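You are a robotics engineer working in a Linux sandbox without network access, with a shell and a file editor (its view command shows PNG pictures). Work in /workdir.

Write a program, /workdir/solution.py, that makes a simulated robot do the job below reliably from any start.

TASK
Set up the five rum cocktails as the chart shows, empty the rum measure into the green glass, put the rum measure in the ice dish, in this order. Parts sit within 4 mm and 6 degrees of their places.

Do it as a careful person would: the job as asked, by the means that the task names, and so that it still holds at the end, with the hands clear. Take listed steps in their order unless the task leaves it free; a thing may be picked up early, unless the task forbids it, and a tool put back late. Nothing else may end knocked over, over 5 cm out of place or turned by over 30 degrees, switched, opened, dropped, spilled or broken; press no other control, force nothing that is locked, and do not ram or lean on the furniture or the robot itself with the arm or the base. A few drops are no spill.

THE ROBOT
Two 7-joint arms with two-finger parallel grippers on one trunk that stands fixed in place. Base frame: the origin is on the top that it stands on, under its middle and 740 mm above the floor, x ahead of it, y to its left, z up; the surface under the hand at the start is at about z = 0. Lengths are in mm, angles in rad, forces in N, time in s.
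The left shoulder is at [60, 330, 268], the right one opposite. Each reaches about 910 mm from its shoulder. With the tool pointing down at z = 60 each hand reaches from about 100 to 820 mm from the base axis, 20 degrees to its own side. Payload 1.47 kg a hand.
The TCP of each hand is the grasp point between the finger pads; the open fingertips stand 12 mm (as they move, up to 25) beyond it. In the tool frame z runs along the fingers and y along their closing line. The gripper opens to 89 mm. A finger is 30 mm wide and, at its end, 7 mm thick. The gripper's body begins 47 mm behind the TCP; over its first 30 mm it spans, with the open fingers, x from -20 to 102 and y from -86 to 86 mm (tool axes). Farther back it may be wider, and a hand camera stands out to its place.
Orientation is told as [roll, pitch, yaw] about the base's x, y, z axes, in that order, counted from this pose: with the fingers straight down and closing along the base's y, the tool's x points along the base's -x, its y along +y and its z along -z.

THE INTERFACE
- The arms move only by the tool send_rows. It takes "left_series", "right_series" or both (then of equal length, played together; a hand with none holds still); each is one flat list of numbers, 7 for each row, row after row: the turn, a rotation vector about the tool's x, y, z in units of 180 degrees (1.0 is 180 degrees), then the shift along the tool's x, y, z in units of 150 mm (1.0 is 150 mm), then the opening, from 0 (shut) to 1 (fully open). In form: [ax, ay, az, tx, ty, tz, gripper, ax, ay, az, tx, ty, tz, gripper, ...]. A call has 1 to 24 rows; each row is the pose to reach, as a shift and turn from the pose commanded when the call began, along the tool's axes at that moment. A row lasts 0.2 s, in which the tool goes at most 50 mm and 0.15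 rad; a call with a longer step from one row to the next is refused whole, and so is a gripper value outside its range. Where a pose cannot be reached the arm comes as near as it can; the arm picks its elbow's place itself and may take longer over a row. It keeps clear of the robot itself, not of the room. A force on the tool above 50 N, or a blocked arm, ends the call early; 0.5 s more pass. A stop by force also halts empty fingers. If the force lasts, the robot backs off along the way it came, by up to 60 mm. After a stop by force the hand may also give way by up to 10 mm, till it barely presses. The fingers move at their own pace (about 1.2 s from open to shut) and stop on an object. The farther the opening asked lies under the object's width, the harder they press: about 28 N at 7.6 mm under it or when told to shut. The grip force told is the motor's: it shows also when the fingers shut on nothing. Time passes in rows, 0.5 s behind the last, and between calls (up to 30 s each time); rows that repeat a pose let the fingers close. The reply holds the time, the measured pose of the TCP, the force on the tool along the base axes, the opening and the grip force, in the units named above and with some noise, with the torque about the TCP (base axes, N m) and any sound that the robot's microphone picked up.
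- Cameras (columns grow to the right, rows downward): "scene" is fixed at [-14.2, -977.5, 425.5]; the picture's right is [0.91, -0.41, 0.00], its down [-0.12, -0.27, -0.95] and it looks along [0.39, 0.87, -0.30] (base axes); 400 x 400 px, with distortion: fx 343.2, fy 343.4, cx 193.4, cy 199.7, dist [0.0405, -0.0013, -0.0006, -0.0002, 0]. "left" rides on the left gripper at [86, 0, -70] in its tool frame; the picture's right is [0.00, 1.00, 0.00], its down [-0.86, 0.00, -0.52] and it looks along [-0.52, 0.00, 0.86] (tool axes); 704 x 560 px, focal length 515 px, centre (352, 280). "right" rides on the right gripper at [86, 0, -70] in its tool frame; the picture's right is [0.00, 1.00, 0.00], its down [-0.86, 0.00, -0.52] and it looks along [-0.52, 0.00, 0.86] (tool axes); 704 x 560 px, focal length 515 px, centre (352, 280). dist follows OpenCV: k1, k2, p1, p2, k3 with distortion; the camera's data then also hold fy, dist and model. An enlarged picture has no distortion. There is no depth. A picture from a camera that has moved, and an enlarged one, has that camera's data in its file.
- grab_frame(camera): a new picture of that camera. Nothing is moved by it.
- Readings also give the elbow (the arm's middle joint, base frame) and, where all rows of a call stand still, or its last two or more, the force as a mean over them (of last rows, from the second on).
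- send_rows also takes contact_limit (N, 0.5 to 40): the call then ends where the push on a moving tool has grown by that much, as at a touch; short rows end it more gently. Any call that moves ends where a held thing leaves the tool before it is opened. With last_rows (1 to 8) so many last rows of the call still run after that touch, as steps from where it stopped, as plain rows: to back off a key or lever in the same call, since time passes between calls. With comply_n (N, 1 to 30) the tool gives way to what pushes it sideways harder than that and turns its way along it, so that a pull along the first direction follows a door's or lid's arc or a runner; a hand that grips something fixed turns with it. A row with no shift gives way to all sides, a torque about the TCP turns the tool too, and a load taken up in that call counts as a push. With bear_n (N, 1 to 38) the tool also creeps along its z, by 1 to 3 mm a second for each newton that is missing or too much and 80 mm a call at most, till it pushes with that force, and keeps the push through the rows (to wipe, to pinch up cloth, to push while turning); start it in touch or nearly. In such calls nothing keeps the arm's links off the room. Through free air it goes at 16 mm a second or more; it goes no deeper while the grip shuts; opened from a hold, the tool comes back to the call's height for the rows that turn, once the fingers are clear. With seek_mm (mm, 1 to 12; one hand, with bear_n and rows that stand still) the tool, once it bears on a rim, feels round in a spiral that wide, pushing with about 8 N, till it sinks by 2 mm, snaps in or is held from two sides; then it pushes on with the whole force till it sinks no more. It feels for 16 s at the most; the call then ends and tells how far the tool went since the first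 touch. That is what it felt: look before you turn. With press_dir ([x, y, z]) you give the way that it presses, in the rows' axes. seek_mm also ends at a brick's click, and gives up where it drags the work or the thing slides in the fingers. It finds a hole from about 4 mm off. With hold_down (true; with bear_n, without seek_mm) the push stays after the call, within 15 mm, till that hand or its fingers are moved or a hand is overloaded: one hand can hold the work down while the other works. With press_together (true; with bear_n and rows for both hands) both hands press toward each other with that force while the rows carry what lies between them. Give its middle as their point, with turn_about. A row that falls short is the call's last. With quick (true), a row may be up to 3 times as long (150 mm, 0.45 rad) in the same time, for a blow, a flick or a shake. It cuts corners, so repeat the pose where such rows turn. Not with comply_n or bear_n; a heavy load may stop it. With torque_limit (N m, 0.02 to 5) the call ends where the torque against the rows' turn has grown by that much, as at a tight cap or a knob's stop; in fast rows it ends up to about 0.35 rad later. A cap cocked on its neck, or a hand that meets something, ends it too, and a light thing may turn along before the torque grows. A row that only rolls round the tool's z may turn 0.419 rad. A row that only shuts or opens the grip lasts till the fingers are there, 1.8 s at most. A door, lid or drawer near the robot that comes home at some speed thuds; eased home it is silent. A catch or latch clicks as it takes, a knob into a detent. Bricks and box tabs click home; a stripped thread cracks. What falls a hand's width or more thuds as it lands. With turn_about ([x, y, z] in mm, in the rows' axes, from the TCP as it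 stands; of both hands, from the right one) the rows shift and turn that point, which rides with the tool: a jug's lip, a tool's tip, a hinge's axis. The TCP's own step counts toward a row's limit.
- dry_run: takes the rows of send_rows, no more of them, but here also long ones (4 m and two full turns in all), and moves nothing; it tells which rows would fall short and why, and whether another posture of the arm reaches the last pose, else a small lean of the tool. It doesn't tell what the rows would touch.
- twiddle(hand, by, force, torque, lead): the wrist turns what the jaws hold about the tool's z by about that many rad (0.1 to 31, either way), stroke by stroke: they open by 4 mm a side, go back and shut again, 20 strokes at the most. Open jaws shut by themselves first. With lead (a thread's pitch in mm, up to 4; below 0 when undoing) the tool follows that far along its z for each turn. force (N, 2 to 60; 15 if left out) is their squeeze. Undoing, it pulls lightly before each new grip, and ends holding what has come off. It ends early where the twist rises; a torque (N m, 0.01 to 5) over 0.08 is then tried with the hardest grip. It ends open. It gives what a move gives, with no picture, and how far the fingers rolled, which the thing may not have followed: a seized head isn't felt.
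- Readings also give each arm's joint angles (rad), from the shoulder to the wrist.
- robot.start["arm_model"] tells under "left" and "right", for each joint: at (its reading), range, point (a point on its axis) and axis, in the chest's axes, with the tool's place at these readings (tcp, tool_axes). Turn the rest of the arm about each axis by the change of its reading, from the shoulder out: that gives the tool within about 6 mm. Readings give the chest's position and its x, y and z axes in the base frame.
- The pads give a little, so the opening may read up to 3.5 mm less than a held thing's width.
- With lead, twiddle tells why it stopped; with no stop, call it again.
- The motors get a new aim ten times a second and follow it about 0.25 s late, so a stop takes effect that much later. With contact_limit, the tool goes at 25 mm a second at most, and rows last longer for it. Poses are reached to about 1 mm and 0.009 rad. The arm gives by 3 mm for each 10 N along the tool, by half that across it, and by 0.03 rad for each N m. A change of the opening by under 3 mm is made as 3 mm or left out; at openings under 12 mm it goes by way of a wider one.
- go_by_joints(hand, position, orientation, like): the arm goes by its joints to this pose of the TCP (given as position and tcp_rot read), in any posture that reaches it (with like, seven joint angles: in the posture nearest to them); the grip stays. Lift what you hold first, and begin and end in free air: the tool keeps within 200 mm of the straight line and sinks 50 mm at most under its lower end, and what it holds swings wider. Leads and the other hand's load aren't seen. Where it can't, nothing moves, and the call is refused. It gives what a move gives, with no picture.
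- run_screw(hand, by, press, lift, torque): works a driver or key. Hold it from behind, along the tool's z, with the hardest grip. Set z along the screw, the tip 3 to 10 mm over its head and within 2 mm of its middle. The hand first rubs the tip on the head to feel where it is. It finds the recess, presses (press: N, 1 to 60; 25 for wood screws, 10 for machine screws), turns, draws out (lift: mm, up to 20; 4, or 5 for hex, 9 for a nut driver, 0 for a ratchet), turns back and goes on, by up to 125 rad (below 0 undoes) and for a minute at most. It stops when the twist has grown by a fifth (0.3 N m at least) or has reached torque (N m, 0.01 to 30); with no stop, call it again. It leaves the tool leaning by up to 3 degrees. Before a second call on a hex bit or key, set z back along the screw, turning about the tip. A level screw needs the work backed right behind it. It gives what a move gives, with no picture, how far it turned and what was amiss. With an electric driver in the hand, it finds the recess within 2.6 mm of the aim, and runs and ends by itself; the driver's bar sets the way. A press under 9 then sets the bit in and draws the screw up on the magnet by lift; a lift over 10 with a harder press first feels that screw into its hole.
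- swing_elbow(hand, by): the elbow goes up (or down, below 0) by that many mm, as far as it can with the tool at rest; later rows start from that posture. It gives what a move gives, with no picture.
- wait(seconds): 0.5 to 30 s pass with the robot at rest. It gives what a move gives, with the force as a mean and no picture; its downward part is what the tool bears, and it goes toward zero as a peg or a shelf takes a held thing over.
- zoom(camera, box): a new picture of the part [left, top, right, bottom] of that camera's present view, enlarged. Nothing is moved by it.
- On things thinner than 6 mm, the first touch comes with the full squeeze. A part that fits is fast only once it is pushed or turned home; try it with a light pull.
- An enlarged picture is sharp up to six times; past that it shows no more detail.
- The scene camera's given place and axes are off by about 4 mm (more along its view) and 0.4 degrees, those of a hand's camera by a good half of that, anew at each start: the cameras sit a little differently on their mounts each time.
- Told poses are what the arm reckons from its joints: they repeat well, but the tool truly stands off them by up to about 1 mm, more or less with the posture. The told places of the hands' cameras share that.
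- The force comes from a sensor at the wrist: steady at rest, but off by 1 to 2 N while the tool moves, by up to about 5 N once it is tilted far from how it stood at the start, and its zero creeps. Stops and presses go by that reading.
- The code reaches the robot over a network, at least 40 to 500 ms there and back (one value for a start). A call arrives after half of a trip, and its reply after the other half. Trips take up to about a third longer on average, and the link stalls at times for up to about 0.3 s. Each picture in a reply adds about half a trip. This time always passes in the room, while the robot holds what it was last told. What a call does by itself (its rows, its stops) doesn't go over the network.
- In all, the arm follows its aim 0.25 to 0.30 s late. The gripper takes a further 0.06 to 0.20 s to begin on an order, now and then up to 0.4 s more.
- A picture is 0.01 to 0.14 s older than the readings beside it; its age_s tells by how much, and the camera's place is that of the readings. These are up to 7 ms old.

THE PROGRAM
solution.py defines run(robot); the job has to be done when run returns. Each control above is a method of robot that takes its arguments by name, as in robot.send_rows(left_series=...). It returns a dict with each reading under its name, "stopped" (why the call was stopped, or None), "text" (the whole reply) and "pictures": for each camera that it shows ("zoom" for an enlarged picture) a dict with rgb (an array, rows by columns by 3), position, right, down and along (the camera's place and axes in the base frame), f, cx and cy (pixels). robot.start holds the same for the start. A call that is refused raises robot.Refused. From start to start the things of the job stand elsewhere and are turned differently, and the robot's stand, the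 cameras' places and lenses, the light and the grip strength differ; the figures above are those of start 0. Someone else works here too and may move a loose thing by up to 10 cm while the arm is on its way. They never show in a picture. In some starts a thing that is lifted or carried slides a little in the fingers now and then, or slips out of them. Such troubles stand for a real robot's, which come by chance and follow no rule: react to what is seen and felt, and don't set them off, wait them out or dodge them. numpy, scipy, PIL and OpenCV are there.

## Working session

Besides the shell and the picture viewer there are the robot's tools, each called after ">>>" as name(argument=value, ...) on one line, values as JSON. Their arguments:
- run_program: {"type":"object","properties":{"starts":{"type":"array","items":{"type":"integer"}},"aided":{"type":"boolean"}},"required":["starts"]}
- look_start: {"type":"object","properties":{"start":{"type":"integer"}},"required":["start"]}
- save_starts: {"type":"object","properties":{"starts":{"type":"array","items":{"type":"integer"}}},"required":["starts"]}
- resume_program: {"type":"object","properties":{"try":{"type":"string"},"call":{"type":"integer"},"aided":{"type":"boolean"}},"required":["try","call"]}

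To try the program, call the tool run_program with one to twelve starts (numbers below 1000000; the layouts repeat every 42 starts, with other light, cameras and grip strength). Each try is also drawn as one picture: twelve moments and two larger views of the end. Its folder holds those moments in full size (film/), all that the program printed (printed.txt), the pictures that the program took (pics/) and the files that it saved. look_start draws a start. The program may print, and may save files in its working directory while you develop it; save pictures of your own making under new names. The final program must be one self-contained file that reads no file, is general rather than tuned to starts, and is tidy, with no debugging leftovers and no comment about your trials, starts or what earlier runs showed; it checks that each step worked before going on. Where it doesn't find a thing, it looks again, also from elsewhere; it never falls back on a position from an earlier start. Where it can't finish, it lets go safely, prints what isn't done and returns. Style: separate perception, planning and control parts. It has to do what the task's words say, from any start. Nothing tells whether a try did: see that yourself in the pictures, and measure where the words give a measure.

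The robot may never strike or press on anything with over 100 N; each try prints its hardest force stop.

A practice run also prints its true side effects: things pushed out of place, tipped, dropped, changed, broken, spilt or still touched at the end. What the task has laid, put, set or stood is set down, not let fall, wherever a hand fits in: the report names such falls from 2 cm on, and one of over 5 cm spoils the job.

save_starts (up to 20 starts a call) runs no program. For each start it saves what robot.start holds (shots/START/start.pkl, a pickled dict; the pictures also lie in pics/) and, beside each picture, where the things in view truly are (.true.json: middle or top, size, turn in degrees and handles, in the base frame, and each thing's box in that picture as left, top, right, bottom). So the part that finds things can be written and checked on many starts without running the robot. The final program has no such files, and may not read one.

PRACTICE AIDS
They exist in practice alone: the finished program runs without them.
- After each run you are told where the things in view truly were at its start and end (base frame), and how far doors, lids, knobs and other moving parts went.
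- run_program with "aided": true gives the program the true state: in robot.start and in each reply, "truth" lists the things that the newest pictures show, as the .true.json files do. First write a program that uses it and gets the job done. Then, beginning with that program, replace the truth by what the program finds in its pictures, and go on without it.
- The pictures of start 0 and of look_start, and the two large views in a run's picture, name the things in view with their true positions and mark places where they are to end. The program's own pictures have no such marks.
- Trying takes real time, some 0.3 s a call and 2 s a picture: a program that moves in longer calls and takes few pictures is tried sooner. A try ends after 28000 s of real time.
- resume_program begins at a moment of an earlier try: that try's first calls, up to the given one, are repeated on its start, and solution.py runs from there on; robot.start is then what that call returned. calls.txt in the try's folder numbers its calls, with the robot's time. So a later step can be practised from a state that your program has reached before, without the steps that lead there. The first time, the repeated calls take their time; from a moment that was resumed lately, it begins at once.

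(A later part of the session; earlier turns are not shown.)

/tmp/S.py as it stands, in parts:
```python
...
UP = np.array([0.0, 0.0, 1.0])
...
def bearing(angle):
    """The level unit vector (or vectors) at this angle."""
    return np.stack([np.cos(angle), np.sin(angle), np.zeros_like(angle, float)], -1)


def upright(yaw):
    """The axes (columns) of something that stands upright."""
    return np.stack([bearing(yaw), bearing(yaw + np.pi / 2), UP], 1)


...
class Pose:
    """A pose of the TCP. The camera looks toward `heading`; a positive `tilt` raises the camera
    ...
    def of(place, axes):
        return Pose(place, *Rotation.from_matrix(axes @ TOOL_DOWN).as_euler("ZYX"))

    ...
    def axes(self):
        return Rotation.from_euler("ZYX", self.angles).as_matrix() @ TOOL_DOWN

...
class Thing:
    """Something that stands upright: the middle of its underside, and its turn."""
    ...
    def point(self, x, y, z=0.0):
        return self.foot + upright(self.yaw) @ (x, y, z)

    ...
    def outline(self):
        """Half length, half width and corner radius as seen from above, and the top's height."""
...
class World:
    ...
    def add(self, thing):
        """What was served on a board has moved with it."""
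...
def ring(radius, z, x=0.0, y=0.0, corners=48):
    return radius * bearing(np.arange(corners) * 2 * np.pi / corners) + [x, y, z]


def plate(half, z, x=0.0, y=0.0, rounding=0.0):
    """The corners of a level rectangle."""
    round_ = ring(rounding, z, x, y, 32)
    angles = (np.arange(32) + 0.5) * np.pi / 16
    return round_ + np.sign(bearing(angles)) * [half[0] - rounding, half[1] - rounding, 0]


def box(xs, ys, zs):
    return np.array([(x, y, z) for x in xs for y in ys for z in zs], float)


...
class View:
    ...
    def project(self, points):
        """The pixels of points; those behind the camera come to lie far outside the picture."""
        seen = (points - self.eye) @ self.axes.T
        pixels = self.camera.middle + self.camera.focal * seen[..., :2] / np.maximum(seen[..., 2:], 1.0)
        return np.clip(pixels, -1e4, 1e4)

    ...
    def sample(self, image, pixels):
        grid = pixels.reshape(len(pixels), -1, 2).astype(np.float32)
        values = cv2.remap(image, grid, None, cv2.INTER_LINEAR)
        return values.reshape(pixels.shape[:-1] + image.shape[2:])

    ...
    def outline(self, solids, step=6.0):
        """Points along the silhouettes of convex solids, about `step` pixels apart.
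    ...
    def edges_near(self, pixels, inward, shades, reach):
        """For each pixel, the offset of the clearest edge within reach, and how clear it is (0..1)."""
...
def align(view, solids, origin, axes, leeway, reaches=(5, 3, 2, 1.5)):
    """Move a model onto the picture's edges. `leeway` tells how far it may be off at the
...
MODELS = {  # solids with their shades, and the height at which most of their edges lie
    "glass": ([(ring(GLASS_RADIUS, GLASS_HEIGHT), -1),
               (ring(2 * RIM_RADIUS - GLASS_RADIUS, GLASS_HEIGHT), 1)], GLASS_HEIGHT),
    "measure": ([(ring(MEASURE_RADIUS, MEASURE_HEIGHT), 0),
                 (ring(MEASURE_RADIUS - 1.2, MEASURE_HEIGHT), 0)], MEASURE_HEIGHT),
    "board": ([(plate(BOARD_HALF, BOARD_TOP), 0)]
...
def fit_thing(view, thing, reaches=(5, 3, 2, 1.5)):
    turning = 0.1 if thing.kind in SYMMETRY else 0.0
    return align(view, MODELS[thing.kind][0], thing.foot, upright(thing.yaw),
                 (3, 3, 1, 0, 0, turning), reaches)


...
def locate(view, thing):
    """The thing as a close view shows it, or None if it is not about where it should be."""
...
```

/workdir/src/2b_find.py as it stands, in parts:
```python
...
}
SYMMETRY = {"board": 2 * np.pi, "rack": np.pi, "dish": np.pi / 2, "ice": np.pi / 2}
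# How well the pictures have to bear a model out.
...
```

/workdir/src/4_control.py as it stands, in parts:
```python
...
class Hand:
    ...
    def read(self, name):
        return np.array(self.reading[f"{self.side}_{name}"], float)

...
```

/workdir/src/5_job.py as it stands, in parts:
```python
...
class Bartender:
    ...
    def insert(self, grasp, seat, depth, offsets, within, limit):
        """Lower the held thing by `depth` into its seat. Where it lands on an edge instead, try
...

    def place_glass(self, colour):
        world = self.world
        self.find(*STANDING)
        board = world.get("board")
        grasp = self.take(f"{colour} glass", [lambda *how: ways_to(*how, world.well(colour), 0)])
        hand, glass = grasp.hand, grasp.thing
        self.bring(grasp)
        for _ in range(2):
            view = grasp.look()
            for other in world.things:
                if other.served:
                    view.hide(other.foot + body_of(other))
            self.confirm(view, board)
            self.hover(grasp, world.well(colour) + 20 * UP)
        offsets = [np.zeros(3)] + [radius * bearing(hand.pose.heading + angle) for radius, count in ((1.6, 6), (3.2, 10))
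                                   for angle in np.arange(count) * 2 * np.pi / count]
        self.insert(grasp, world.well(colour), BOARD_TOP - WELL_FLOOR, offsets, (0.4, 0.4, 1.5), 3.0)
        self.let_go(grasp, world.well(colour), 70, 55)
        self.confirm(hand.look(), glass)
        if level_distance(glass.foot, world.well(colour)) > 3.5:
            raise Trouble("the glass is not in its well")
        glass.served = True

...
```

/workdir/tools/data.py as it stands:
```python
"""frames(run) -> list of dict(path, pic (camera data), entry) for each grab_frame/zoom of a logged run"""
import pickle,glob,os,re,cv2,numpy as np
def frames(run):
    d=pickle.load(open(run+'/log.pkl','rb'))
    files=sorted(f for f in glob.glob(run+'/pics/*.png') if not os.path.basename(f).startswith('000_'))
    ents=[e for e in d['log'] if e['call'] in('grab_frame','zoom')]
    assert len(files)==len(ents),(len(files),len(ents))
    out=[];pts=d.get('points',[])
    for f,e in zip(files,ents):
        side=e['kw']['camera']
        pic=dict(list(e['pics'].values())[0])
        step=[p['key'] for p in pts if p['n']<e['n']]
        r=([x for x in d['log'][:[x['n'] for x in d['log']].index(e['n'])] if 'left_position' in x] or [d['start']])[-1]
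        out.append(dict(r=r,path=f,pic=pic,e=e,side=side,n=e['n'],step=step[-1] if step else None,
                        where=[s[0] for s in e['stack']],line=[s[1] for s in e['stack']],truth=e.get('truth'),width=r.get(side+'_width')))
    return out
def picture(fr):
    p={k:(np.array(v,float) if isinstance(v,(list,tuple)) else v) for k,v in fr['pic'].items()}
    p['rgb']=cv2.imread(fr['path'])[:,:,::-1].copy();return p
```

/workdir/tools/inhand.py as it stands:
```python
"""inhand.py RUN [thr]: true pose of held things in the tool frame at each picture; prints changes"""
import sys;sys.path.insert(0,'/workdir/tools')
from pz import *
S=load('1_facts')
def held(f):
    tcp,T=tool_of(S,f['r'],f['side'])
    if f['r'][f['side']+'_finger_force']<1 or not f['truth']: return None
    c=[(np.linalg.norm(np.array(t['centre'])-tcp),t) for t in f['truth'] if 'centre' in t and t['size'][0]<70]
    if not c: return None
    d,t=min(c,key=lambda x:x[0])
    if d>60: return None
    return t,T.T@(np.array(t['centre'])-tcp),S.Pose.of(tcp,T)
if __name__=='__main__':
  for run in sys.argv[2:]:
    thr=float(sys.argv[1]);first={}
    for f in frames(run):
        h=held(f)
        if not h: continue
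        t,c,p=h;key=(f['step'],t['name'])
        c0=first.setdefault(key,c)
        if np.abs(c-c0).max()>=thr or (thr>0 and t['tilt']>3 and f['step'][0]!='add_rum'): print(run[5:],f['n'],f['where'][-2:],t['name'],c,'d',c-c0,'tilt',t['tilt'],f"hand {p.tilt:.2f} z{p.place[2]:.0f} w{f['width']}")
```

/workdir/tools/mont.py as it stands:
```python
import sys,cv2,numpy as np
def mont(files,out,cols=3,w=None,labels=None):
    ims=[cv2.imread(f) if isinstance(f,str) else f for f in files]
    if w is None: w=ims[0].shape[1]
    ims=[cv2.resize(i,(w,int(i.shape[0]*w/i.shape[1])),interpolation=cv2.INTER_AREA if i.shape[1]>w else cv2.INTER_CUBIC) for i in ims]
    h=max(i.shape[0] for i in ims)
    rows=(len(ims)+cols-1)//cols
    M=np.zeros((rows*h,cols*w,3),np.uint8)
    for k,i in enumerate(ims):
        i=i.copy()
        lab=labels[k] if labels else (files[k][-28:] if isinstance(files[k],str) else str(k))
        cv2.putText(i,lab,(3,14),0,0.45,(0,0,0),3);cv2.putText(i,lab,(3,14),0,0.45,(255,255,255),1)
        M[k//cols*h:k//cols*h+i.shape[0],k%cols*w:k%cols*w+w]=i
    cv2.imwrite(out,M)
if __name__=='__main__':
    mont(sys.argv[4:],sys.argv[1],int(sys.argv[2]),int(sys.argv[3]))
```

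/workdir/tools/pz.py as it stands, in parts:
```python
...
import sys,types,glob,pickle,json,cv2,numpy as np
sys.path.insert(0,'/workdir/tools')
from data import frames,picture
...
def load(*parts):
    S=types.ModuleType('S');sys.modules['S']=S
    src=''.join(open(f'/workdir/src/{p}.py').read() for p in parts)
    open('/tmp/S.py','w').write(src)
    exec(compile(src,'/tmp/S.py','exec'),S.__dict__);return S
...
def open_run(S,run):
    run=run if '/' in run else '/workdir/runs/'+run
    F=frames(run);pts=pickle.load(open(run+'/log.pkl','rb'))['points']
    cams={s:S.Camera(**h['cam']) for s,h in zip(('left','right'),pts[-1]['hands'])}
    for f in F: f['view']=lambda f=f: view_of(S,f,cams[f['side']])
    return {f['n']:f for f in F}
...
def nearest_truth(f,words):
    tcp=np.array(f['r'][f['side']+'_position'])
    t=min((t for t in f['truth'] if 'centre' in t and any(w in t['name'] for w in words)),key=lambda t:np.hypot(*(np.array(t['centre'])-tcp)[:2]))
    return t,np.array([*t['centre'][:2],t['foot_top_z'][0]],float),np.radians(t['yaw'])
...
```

View /tmp/o.png

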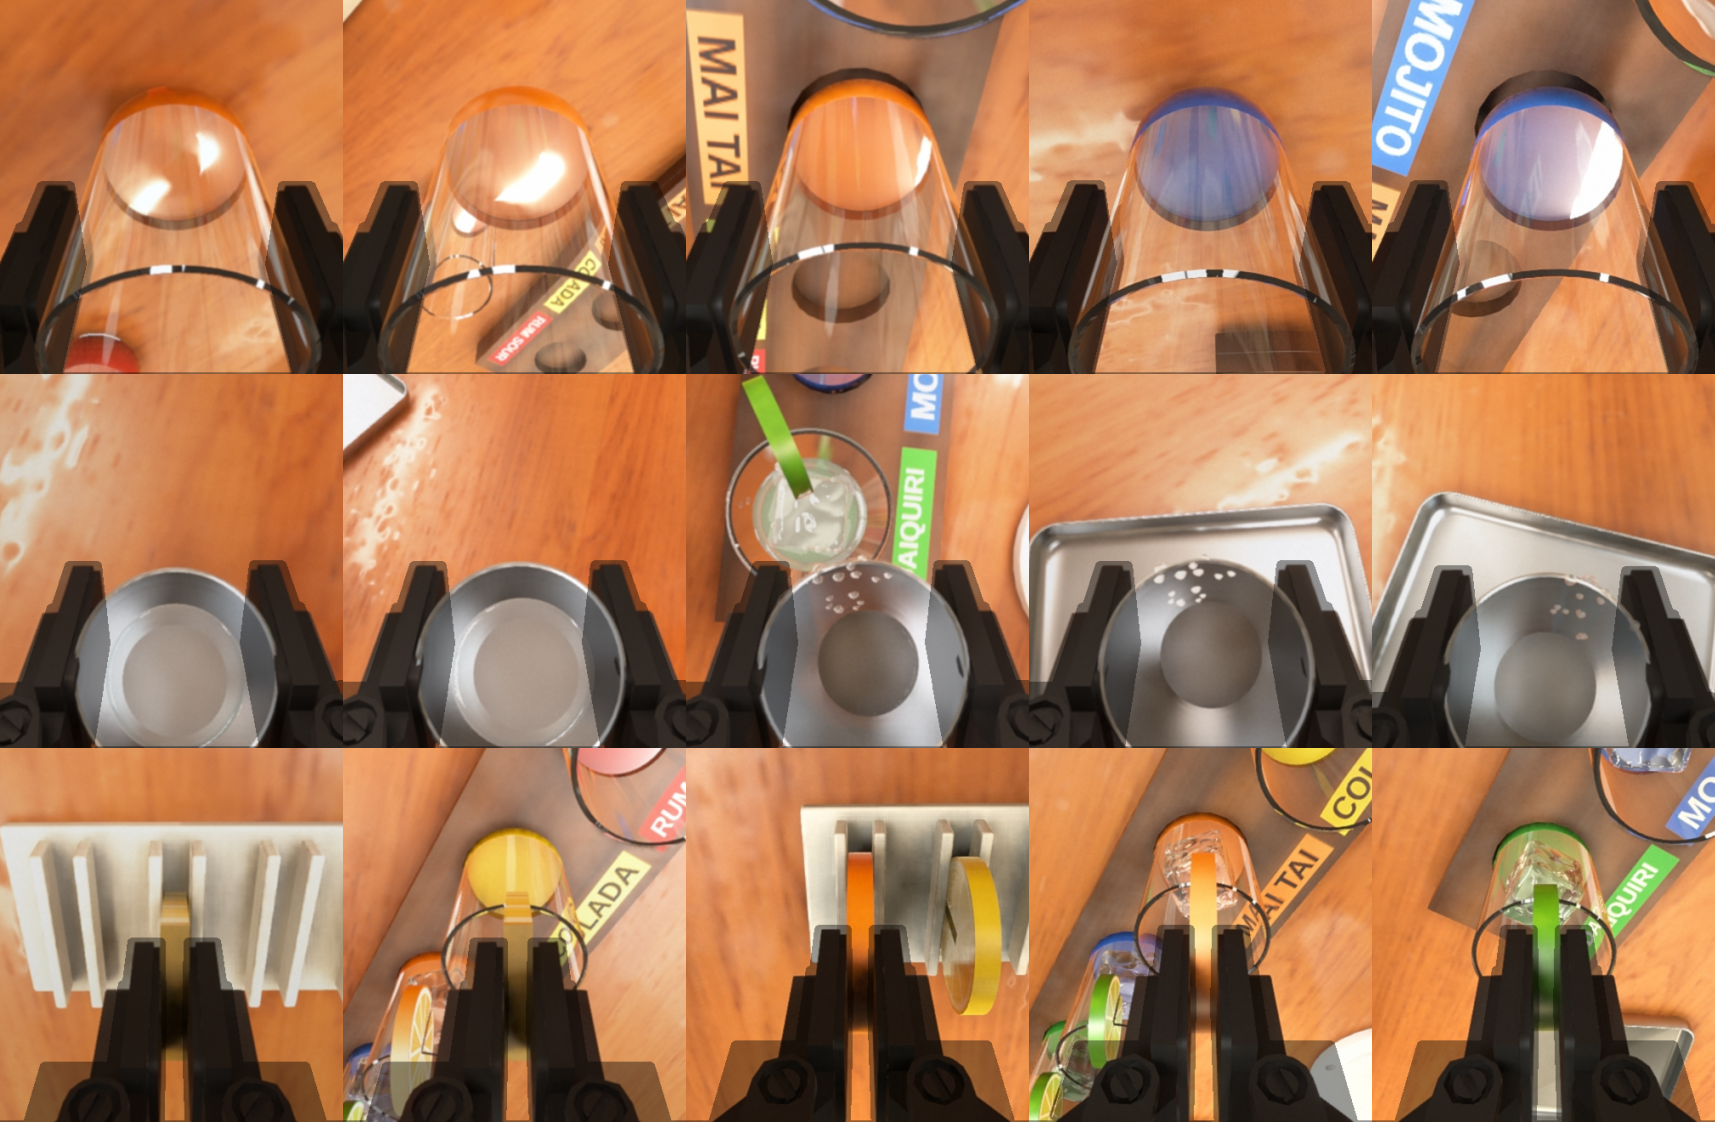

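```bash
cd /workdir && cat > /tmp/t16.py <<'EOF'
import sys;sys.path.insert(0,'/workdir/tools')
from pz import *
from inhand import held
S=load('1_facts','2a_core','2b_find');S.print=lambda *a:0
# geometry: anchor on the rim seen in the last pre-grasp view, scan rings in the in-hand views
import collections
acc={'glass':[], 'measure':[]}
for run in sorted(glob.glob('/workdir/runs/026_*')):
    F=open_run(S,run);L=list(F.values())
    for i,f in enumerate(L):
        if f['step'][0] not in('place_glass','add_rum') or 'take' not in f['where'] or not held(f) or held(L[i-1]): continue
        kind='glass' if f['step'][0]=='place_glass' else 'measure'
        t,foot,_=nearest_truth(f,(kind,));th=S.locate(L[i-1]['view'](),S.Thing(kind,foot*[1,1,0]))
        v0=f['view']();ft=v0.tool.T@(th.foot-v0.tcp)*[1,0,1];ax=v0.tool.T@S.upright(S.Pose.of(v0.tcp,v0.tool).heading)
        for g in ([f,L[i+1]] if kind=='glass' else [x for x in L[i:] if held(x)][-2:]):
            if abs(held(g)[1]-held(f)[1]).max()>1.5: continue
            v=g['view']();fit=S.align(v,S.MODELS[kind][0],v.tcp+v.tool@ft,v.tool@ax,(1,1,0.5,0,0,0))
            acc[kind].append((v,fit))
for kind,zs,rs in(('glass',np.arange(0,18,1.),np.arange(21,27.1,.5)),('measure',np.arange(0,8,1.),np.arange(13,18.1,.5))):
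    M=np.zeros((len(zs),len(rs)))
    for v,fit in acc[kind][::2 if kind=='glass' else 1]:
        for a,z in enumerate(zs):
            for b,r in enumerate(rs):
                P,D,sh=v.outline([(fit.origin+S.ring(r,z)@fit.axes.T,0)]);px=v.project(P);ok=v.sample(v.clear,px)>.99
                inw=(v.project(P+.1*D)-px)@[[0,1],[-1,0]];inw/=np.linalg.norm(inw,axis=1,keepdims=True)
                o,c=v.edges_near(px[ok],inw[ok],sh[ok],2);M[a,b]+=np.mean(c*np.exp(-.5*(o/1.2)**2))
    M/=len(acc[kind][::2 if kind=='glass' else 1]);print(kind,len(acc[kind]),rs)
    for z,row in zip(zs,M): print(z,(row*100).astype(int))
EOF
python3 /tmp/t16.py
```

```text
glass 100 [21.  21.5 22.  22.5 23.  23.5 24.  24.5 25.  25.5 26.  26.5 27. ]
0.0 [11 11 11 11 12 12 13 18 19 16 14 12 11]
1.0 [11 12 11 11 12 12 13 15 19 19 16 13 12]
2.0 [12 12 11 11 12 12 13 13 17 21 21 16 12]
3.0 [12 12 12 11 12 12 13 14 16 20 22 21 13]
4.0 [14 13 12 12 12 13 13 14 17 19 21 23 18]
5.0 [17 15 13 12 12 13 14 14 17 20 21 23 23]
6.0 [16 18 15 13 13 14 15 15 17 20 23 26 27]
7.0 [10 16 18 15 14 14 15 15 18 23 29 31 27]
8.0 [ 8 10 17 19 16 15 15 18 25 29 31 31 30]
9.0 [ 8  8 10 17 19 17 20 27 32 30 32 35 30]
10.0 [ 8  8  8 10 19 26 28 33 35 34 32 29 24]
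11.0 [ 8  8  9 12 17 26 40 43 36 30 24 23 23]
12.0 [ 8 11 14 14 16 30 45 41 31 26 22 22 24]
13.0 [12 13 12 20 31 30 26 29 33 30 25 23 27]
14.0 [12 15 24 28 24 19 18 19 32 39 34 30 31]
15.0 [20 26 24 17 13 15 17 21 29 42 48 31 20]
16.0 [23 19 13 11 13 15 23 33 34 30 35 34 18]
17.0 [15 11 11 11 14 28 38 31 21 16 18 33 29]
measure 12 [13.  13.5 14.  14.5 15.  15.5 16.  16.5 17.  17.5 18. ]
0.0 [ 4  3  4  6  5  9 32 37 11  8  8]
1.0 [ 4  4  5  6  6 11 38 32  8  8  8]
2.0 [ 4  4  5  6  6 14 44 24  7  8  7]
3.0 [ 4  4  5  6  6 20 46 17  7  8  7]
4.0 [ 4  4  5  5  7 27 43 11  7  8  7]
5.0 [ 4  4  5  5  8 35 37  7  7  8  7]
6.0 [ 4  5  5  5 10 42 29  7  8  7  6]
7.0 [ 4  5  5  5 16 45 21  7  8  7  6]
```

```bash
cd /workdir && cat >> src/2b_find.py <<'EOF'


def held_fit(view, kind, foot, axes):
    """How a glass or the measure sits in the fingers, given how it sat before (in the tool's
    axes). It can only slide between the pads and turn about their closing line."""
    rim = MODELS[kind][1] * UP
    solids = [(corners - rim, shade) for corners, shade in MODELS[kind][0] + FLOORS[kind]]
    fits = []
    for slide, turn in product(box((0, -3, 3), (0,), (0, -4, 4, -8, 8)), (0, -0.1, 0.1)):
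        turned = view.tool @ axes @ Rotation.from_rotvec([0, turn, 0]).as_matrix()
        origin = view.tcp + view.tool @ (foot + axes @ (rim + slide))
        fits.append(align(view, solids, origin, turned, (2, 0.7, 2, 0.02, 0.06, 0), (8, 4, 2)))
        if fits[0].support > HELD_CLEARLY:
            break
    fit = max(fits, key=lambda fit: fit.support)
    return replace(fit, origin=view.tool.T @ (fit.origin - fit.axes @ rim - view.tcp),
                   axes=view.tool.T @ fit.axes)
EOF
python3 - <<'EOF'
p='/workdir/src/2b_find.py';s=open(p).read()
s=s.replace('''SYMMETRY = {''','''FLOORS = {"glass": [(ring(24.2, 11.7), 0), (ring(25.9, 15.0), 0)], "measure": [(ring(16.0, 2.5), 0)]}
HELD_CLEARLY = 0.9
SYMMETRY = {''')
open(p,'w').write(s)
EOF
cat > /tmp/t17.py <<'EOF'
import sys,time;sys.path.insert(0,'/workdir/tools')
from pz import *
from inhand import held
S=load('1_facts','2a_core','2b_find');S.print=lambda *a:0
R={'glass':[],'measure':[]}
for run in sorted(glob.glob('/workdir/runs/02[56]_*')):
    F=open_run(S,run);L=list(F.values())
    for i,f in enumerate(L):
        if f['step'][0] not in('place_glass','add_rum') or 'take' not in f['where'] or not held(f) or held(L[i-1]): continue
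        kind='glass' if f['step'][0]=='place_glass' else 'measure'
        t,foot,_=nearest_truth(f,(kind,));th=S.locate(L[i-1]['view'](),S.Thing(kind,foot*[1,1,0]))
        v0=f['view']();ft=v0.tool.T@(th.foot-v0.tcp)*[1,0,1];ax=v0.tool.T@S.upright(S.Pose.of(v0.tcp,v0.tool).heading)
        G=[];j=i
        while j<len(L) and held(L[j]): G.append(L[j]);j+=1
        for g in ([G[0]]+G[2:] if kind=='glass' else G):
            t0=time.time();fit=S.held_fit(g['view'](),kind,ft,ax)
            rot=np.degrees(S.Rotation.from_matrix(ax.T@fit.axes).as_rotvec())
            d=ax.T@(fit.origin-ft);h=41 if kind=='glass' else 28
            dc=ax.T@(fit.origin+fit.axes[:,2]*h-ft-ax[:,2]*h);tr_=ax.T@(held(g)[1]-held(f)[1])
            R[kind].append([*d,rot[1],fit.support,*(dc-tr_)])
            if np.abs(d).max()>2.2 or np.abs(dc-tr_).max()>2.2: print(run[-7:],g['n'],kind,'foot',d,'rot',rot[:2],'s %.2f'%fit.support,'centre',dc,'true',tr_,'tilt %.2f'%held(f)[2].tilt,'%.1fs'%(time.time()-t0))
for k,v in R.items(): v=np.array(v);print(k,len(v),np.median(v,0),1.48*np.median(abs(v-np.median(v,0)),0),v[:,4].min())
EOF
python3 /tmp/t17.py
```

```text
_start6 80 glass foot [-2.26 -0.27  2.67] rot [-0.04  2.34] s 0.44 centre [-0.58 -0.24  2.64] true [ 0.41  0.28 -0.1 ] tilt -0.30 0.2s
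_start9 46 glass foot [-0.65 -0.04  2.29] rot [-0.34  0.02] s 0.46 centre [-0.64  0.2   2.28] true [0. 0. 0.] tilt 0.30 0.2s
_start9 52 glass foot [-0.57 -0.61  2.27] rot [-0.72 -0.06] s 0.43 centre [-0.61 -0.1   2.27] true [-0.84  0.4   0.  ] tilt 0.30 0.3s
_start9 54 glass foot [-0.8   0.05  2.61] rot [-0.29 -0.  ] s 0.41 centre [-0.8   0.25  2.61] true [-0.21  0.05  0.41] tilt 0.30 0.3s
_start9 444 measure foot [-0.38 -0.22  6.57] rot [0.03 1.83] s 0.53 centre [ 0.51 -0.23  6.56] true [0. 0. 0.] tilt 0.95 0.2s
_start9 447 measure foot [-2.61  1.72  2.93] rot [1.76 1.62] s 0.47 centre [-1.82  0.86  2.91] true [-1.57  1.14  2.8 ] tilt 0.95 0.2s
_start9 457 measure foot [2.62 0.22 0.83] rot [-0.   -5.25] s 0.43 centre [0.06 0.22 0.72] true [-0.69  1.52  2.02] tilt 0.95 0.2s
_start9 459 measure foot [-0.52  2.99  5.24] rot [ 3.06 -1.16] s 0.38 centre [-1.09  1.49  5.19] true [-0.98  1.59  3.  ] tilt 0.95 0.2s
_start9 464 measure foot [-5.79  2.23  3.99] rot [2.3  4.83] s 0.68 centre [-3.43  1.1   3.87] true [-3.18  1.3   2.61] tilt 0.95 0.2s
_start9 469 measure foot [-8.12  2.19  5.52] rot [2.27 7.57] s 0.60 centre [-4.44  1.08  5.25] true [-3.76  0.5   5.08] tilt 0.95 0.2s
_start9 471 measure foot [-8.08  2.16  6.24] rot [1.65 8.16] s 0.54 centre [-4.1   1.36  5.94] true [-4.24  1.04  5.8 ] tilt 0.95 0.2s
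_start1 226 glass foot [ 1.29 -0.11 -0.8 ] rot [ 0.  -0.1] s 0.49 centre [ 1.22 -0.11 -0.8 ] true [-1.19  0.25 -0.2 ] tilt 0.00 0.3s
_start1 527 measure foot [-0.31 -0.21  6.85] rot [-0.16  2.7 ] s 0.43 centre [ 1.   -0.13  6.82] true [0. 0. 0.] tilt 0.95 0.2s
_start1 533 measure foot [ 1.74 -1.47  3.79] rot [-1.34 -1.02] s 0.56 centre [ 1.24 -0.81  3.78] true [-0.2  -0.05  0.68] tilt 0.95 0.2s
_start1 535 measure foot [ 1.21 -1.31  2.82] rot [-1.22 -0.77] s 0.51 centre [ 0.84 -0.71  2.82] true [-0.65  0.24  0.89] tilt 0.95 0.2s
_start1 540 measure foot [-0.16 -0.18  2.33] rot [0.09 0.59] s 0.69 centre [ 0.13 -0.22  2.33] true [-0.59  0.38  0.03] tilt 0.95 0.2s
start10 455 measure foot [-0.23 -0.31  6.87] rot [0.11 2.23] s 0.49 centre [ 0.86 -0.36  6.85] true [0. 0. 0.] tilt 0.95 0.2s
start10 462 measure foot [ 1.98 -1.65  4.28] rot [-1.44 -1.11] s 0.35 centre [ 1.44 -0.95  4.26] true [ 0.56 -0.03  0.45] tilt 0.95 0.2s
start11 51 glass foot [-0.61  0.26 -2.56] rot [0.25 1.05] s 0.41 centre [ 0.14  0.08 -2.57] true [-0.22  0.01  0.9 ] tilt 0.30 0.3s
start11 465 measure foot [-0.35  0.01  7.23] rot [0.04 2.8 ] s 0.55 centre [ 1.02 -0.01  7.19] true [0. 0. 0.] tilt 0.95 0.2s
start11 468 measure foot [-0.35  0.02  7.27] rot [0.07 2.66] s 0.60 centre [ 0.95 -0.02  7.24] true [0.55 0.15 0.9 ] tilt 0.95 0.2s
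start13 113 glass foot [-0.22 -0.11 -4.98] rot [0.04 0.09] s 0.42 centre [-0.16 -0.13 -4.98] true [-0.12  0.48 -5.1 ] tilt 0.00 0.3s
start29 455 measure foot [-0.4  -0.06  6.42] rot [0.   2.11] s 0.55 centre [ 0.63 -0.06  6.4 ] true [0. 0. 0.] tilt 0.94 0.2s
start29 458 measure foot [ 0.33 -0.32 -2.45] rot [-0.41 -1.74] s 0.44 centre [-0.52 -0.12 -2.46] true [ 1.02  0.15 -0.4 ] tilt 0.94 0.2s
_start3 71 glass foot [-0.7   0.01  2.52] rot [-0.36 -0.39] s 0.52 centre [-0.99  0.27  2.52] true [0. 0. 0.] tilt 0.30 0.3s
_start3 77 glass foot [-0.34  0.26  1.6 ] rot [-0.2  -0.39] s 0.47 centre [-0.62  0.4   1.6 ] true [-0.   0.  -0.7] tilt 0.30 0.3s
_start3 576 measure foot [-0.34  0.21  6.87] rot [-0.2   2.48] s 0.51 centre [0.87 0.31 6.85] true [0. 0. 0.] tilt 0.95 0.2s
_start3 579 measure foot [-0.37  0.19  6.92] rot [-0.19  2.6 ] s 0.49 centre [0.9  0.28 6.89] true [ 0.48  0.08 -0.1 ] tilt 0.95 0.3s
_start3 583 measure foot [ 1.28 -0.88  2.39] rot [-1.34 -1.17] s 0.47 centre [ 0.71 -0.22  2.37] true [ 0.04 -0.06  0.29] tilt 0.95 0.2s
_start3 585 measure foot [ 1.17 -0.69  2.37] rot [-1.16 -1.04] s 0.46 centre [ 0.66 -0.12  2.36] true [-0.13  0.2  -0.02] tilt 0.95 0.2s
start33 182 glass foot [-0.51  0.08  2.51] rot [ 0.01 -0.12] s 0.51 centre [-0.59  0.07  2.51] true [0. 0. 0.] tilt 0.30 0.3s
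start33 789 measure foot [ 2.23 -0.22  1.3 ] rot [-0.52 -2.47] s 0.52 centre [1.02 0.03 1.28] true [-0.26 -0.15 -0.01] tilt 0.95 0.2s
_start7 152 glass foot [-1.29 -0.26  2.39] rot [-0.32  1.27] s 0.51 centre [-0.38 -0.03  2.38] true [-0.24  1.94  0.21] tilt -0.30 0.2s
_start7 154 glass foot [-1.2  -0.3   2.33] rot [-0.36  1.26] s 0.53 centre [-0.3  -0.04  2.32] true [-1.13  2.    0.31] tilt -0.30 0.2s
glass 180 [ 0.58  0.02 -0.19  0.03  0.49  0.52  0.05 -0.19] [0.43 0.18 0.54 0.15 0.04 0.45 0.35 0.6 ] 0.3760288916139363
measure 46 [-0.25  0.01  1.14  0.09  0.53  0.33  0.11  0.66] [0.73 0.36 0.74 1.82 0.1  0.79 0.59 0.86] 0.3509234696162596
```

```bash
cd /workdir && cat > /tmp/t18.py <<'EOF'
import sys,time;sys.path.insert(0,'/workdir/tools')
from pz import *
from inhand import held
S=load('1_facts','2a_core','2b_find');S.print=lambda *a:0
R=[];rng=np.random.default_rng(0)
BOX=[(np.vstack([S.plate(S.RACK_HALF,5),S.plate(S.RACK_HALF,0)]),1)]
for run in sorted(glob.glob('/workdir/runs/02[56]_*')):
    F=open_run(S,run);L=list(F.values());seen=set()
    P=pickle.load(open(run+'/log.pkl','rb'))['points']
    rack=S.Thing(**[t for t in P[1]['things'] if t['kind']=='rack'][0])
    for i,f in enumerate(L[:-2]):
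        if f['step'][0]!='garnish' or 'take' not in f['where'] or f['step'] in seen: continue
        seen.add(f['step']);t,foot,yaw=nearest_truth(L[i+1],(' w',));k=t['name'].split()[0]
        if foot[2]!=5: continue
        slot=round((foot-rack.foot)@S.bearing(rack.yaw+np.pi/2)/34);p0=rack.point(0,34*slot,5);A=S.upright(rack.yaw)
        row=[(p0-foot)@A[:,0]]
        for g in L[i:i+2]:
            v=g['view']()
            for model in(S.MODELS['rack'][0],BOX):
                fit=S.align(v,model,rack.foot,A,(3,3,1,0,0,.1),(8,5,3,2,1.5));row+=[(fit.origin+fit.axes@[0,34*slot,5]-foot)@A[:,0] if fit.visible>.15 else np.nan,fit.support]
            fits=[S.fit_thing(v,S.Thing(k,p0+A@[dx,dy,0],rack.yaw)) for dx in(0,-2,2) for dy in(0,-1.5,1.5)];fit=max(fits,key=lambda f:f.support)
            row+=[(fit.origin-foot)@A[:,0],fit.support]
        R.append(row)
        if abs(row[-2])>1.3: print(run[-7:],f['n'],k,np.array(row))
R=np.array(R);print(len(R));print('survey | carry: plate s box s direct s | low: ...');print(np.nanmean(R,0));print(np.nanstd(R,0));print(np.nanmin(R,0));print(np.nanmax(R,0))
EOF
python3 /tmp/t18.py; cat > /tmp/t19.py <<'EOF'
import sys,time;sys.path.insert(0,'/workdir/tools')
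from pz import *
from inhand import held
S=load('1_facts','2a_core','2b_find');S.print=lambda *a:0
for run in sorted(glob.glob('/workdir/runs/02[56]_*')):
    F=open_run(S,run);L=[f for f in F.values() if f['step'][0]=='add_rum' and held(f)];out=[]
    if not L: continue
    t,foot,_=nearest_truth(L[0],('measure',));v0=L[0]['view']();ft=v0.tool.T@(foot-v0.tcp)*[1,0,1];ax=v0.tool.T@S.upright(S.Pose.of(v0.tcp,v0.tool).heading)
    for g in L[:2]+L[4:]:
        v=g['view']();fit=S.held_fit(v,'measure',ft,ax);o,A=v.tcp+v.tool@fit.origin,v.tool@fit.axes
        sc=[S.align(v,[(S.ring(16+4.3*(z-2.5)/53.5,z),0)],o,A,(1,1,1,0,0,0),(3,2)).support for z in range(14,46,4)]
        out.append(f'{max(sc):.2f}@{14+4*np.argmax(sc)}')
    print(run[-7:],out)
EOF
python3 /tmp/t19.py
```

```text
45
survey | carry: plate s box s direct s | low: ...
[ 0.15  0.05  0.73  0.29  0.69 -0.04  0.71 -0.01  0.67  0.58  0.61  0.03  0.73]
[1.02 0.44 0.11 0.56 0.1  0.44 0.1  0.74 0.11 1.32 0.1  0.48 0.08]
[-2.81 -0.76  0.43 -0.75  0.42 -0.9   0.45 -3.41  0.38 -2.56  0.27 -0.8   0.51]
[1.8  0.95 0.93 1.28 0.93 0.85 0.88 1.5  0.83 2.53 0.8  1.29 0.87]
_start9 ['0.38@26', '0.43@30', '0.05@30', '0.08@42', '0.06@38']
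_start1 ['0.48@26', '0.60@34', '0.06@18', '0.08@14', '0.08@14']
start10 ['0.39@26', '0.38@38', '0.06@34', '0.07@38', '0.06@38']
start11 ['0.53@26', '0.55@26', '0.08@22', '0.08@26', '0.07@42']
start29 ['0.42@26', '0.81@30']
_start3 ['0.44@26', '0.47@26', '0.05@30', '0.07@38', '0.07@38']
start33 ['0.46@30', '0.46@30', '0.07@38', '0.05@38', '0.05@38']
```

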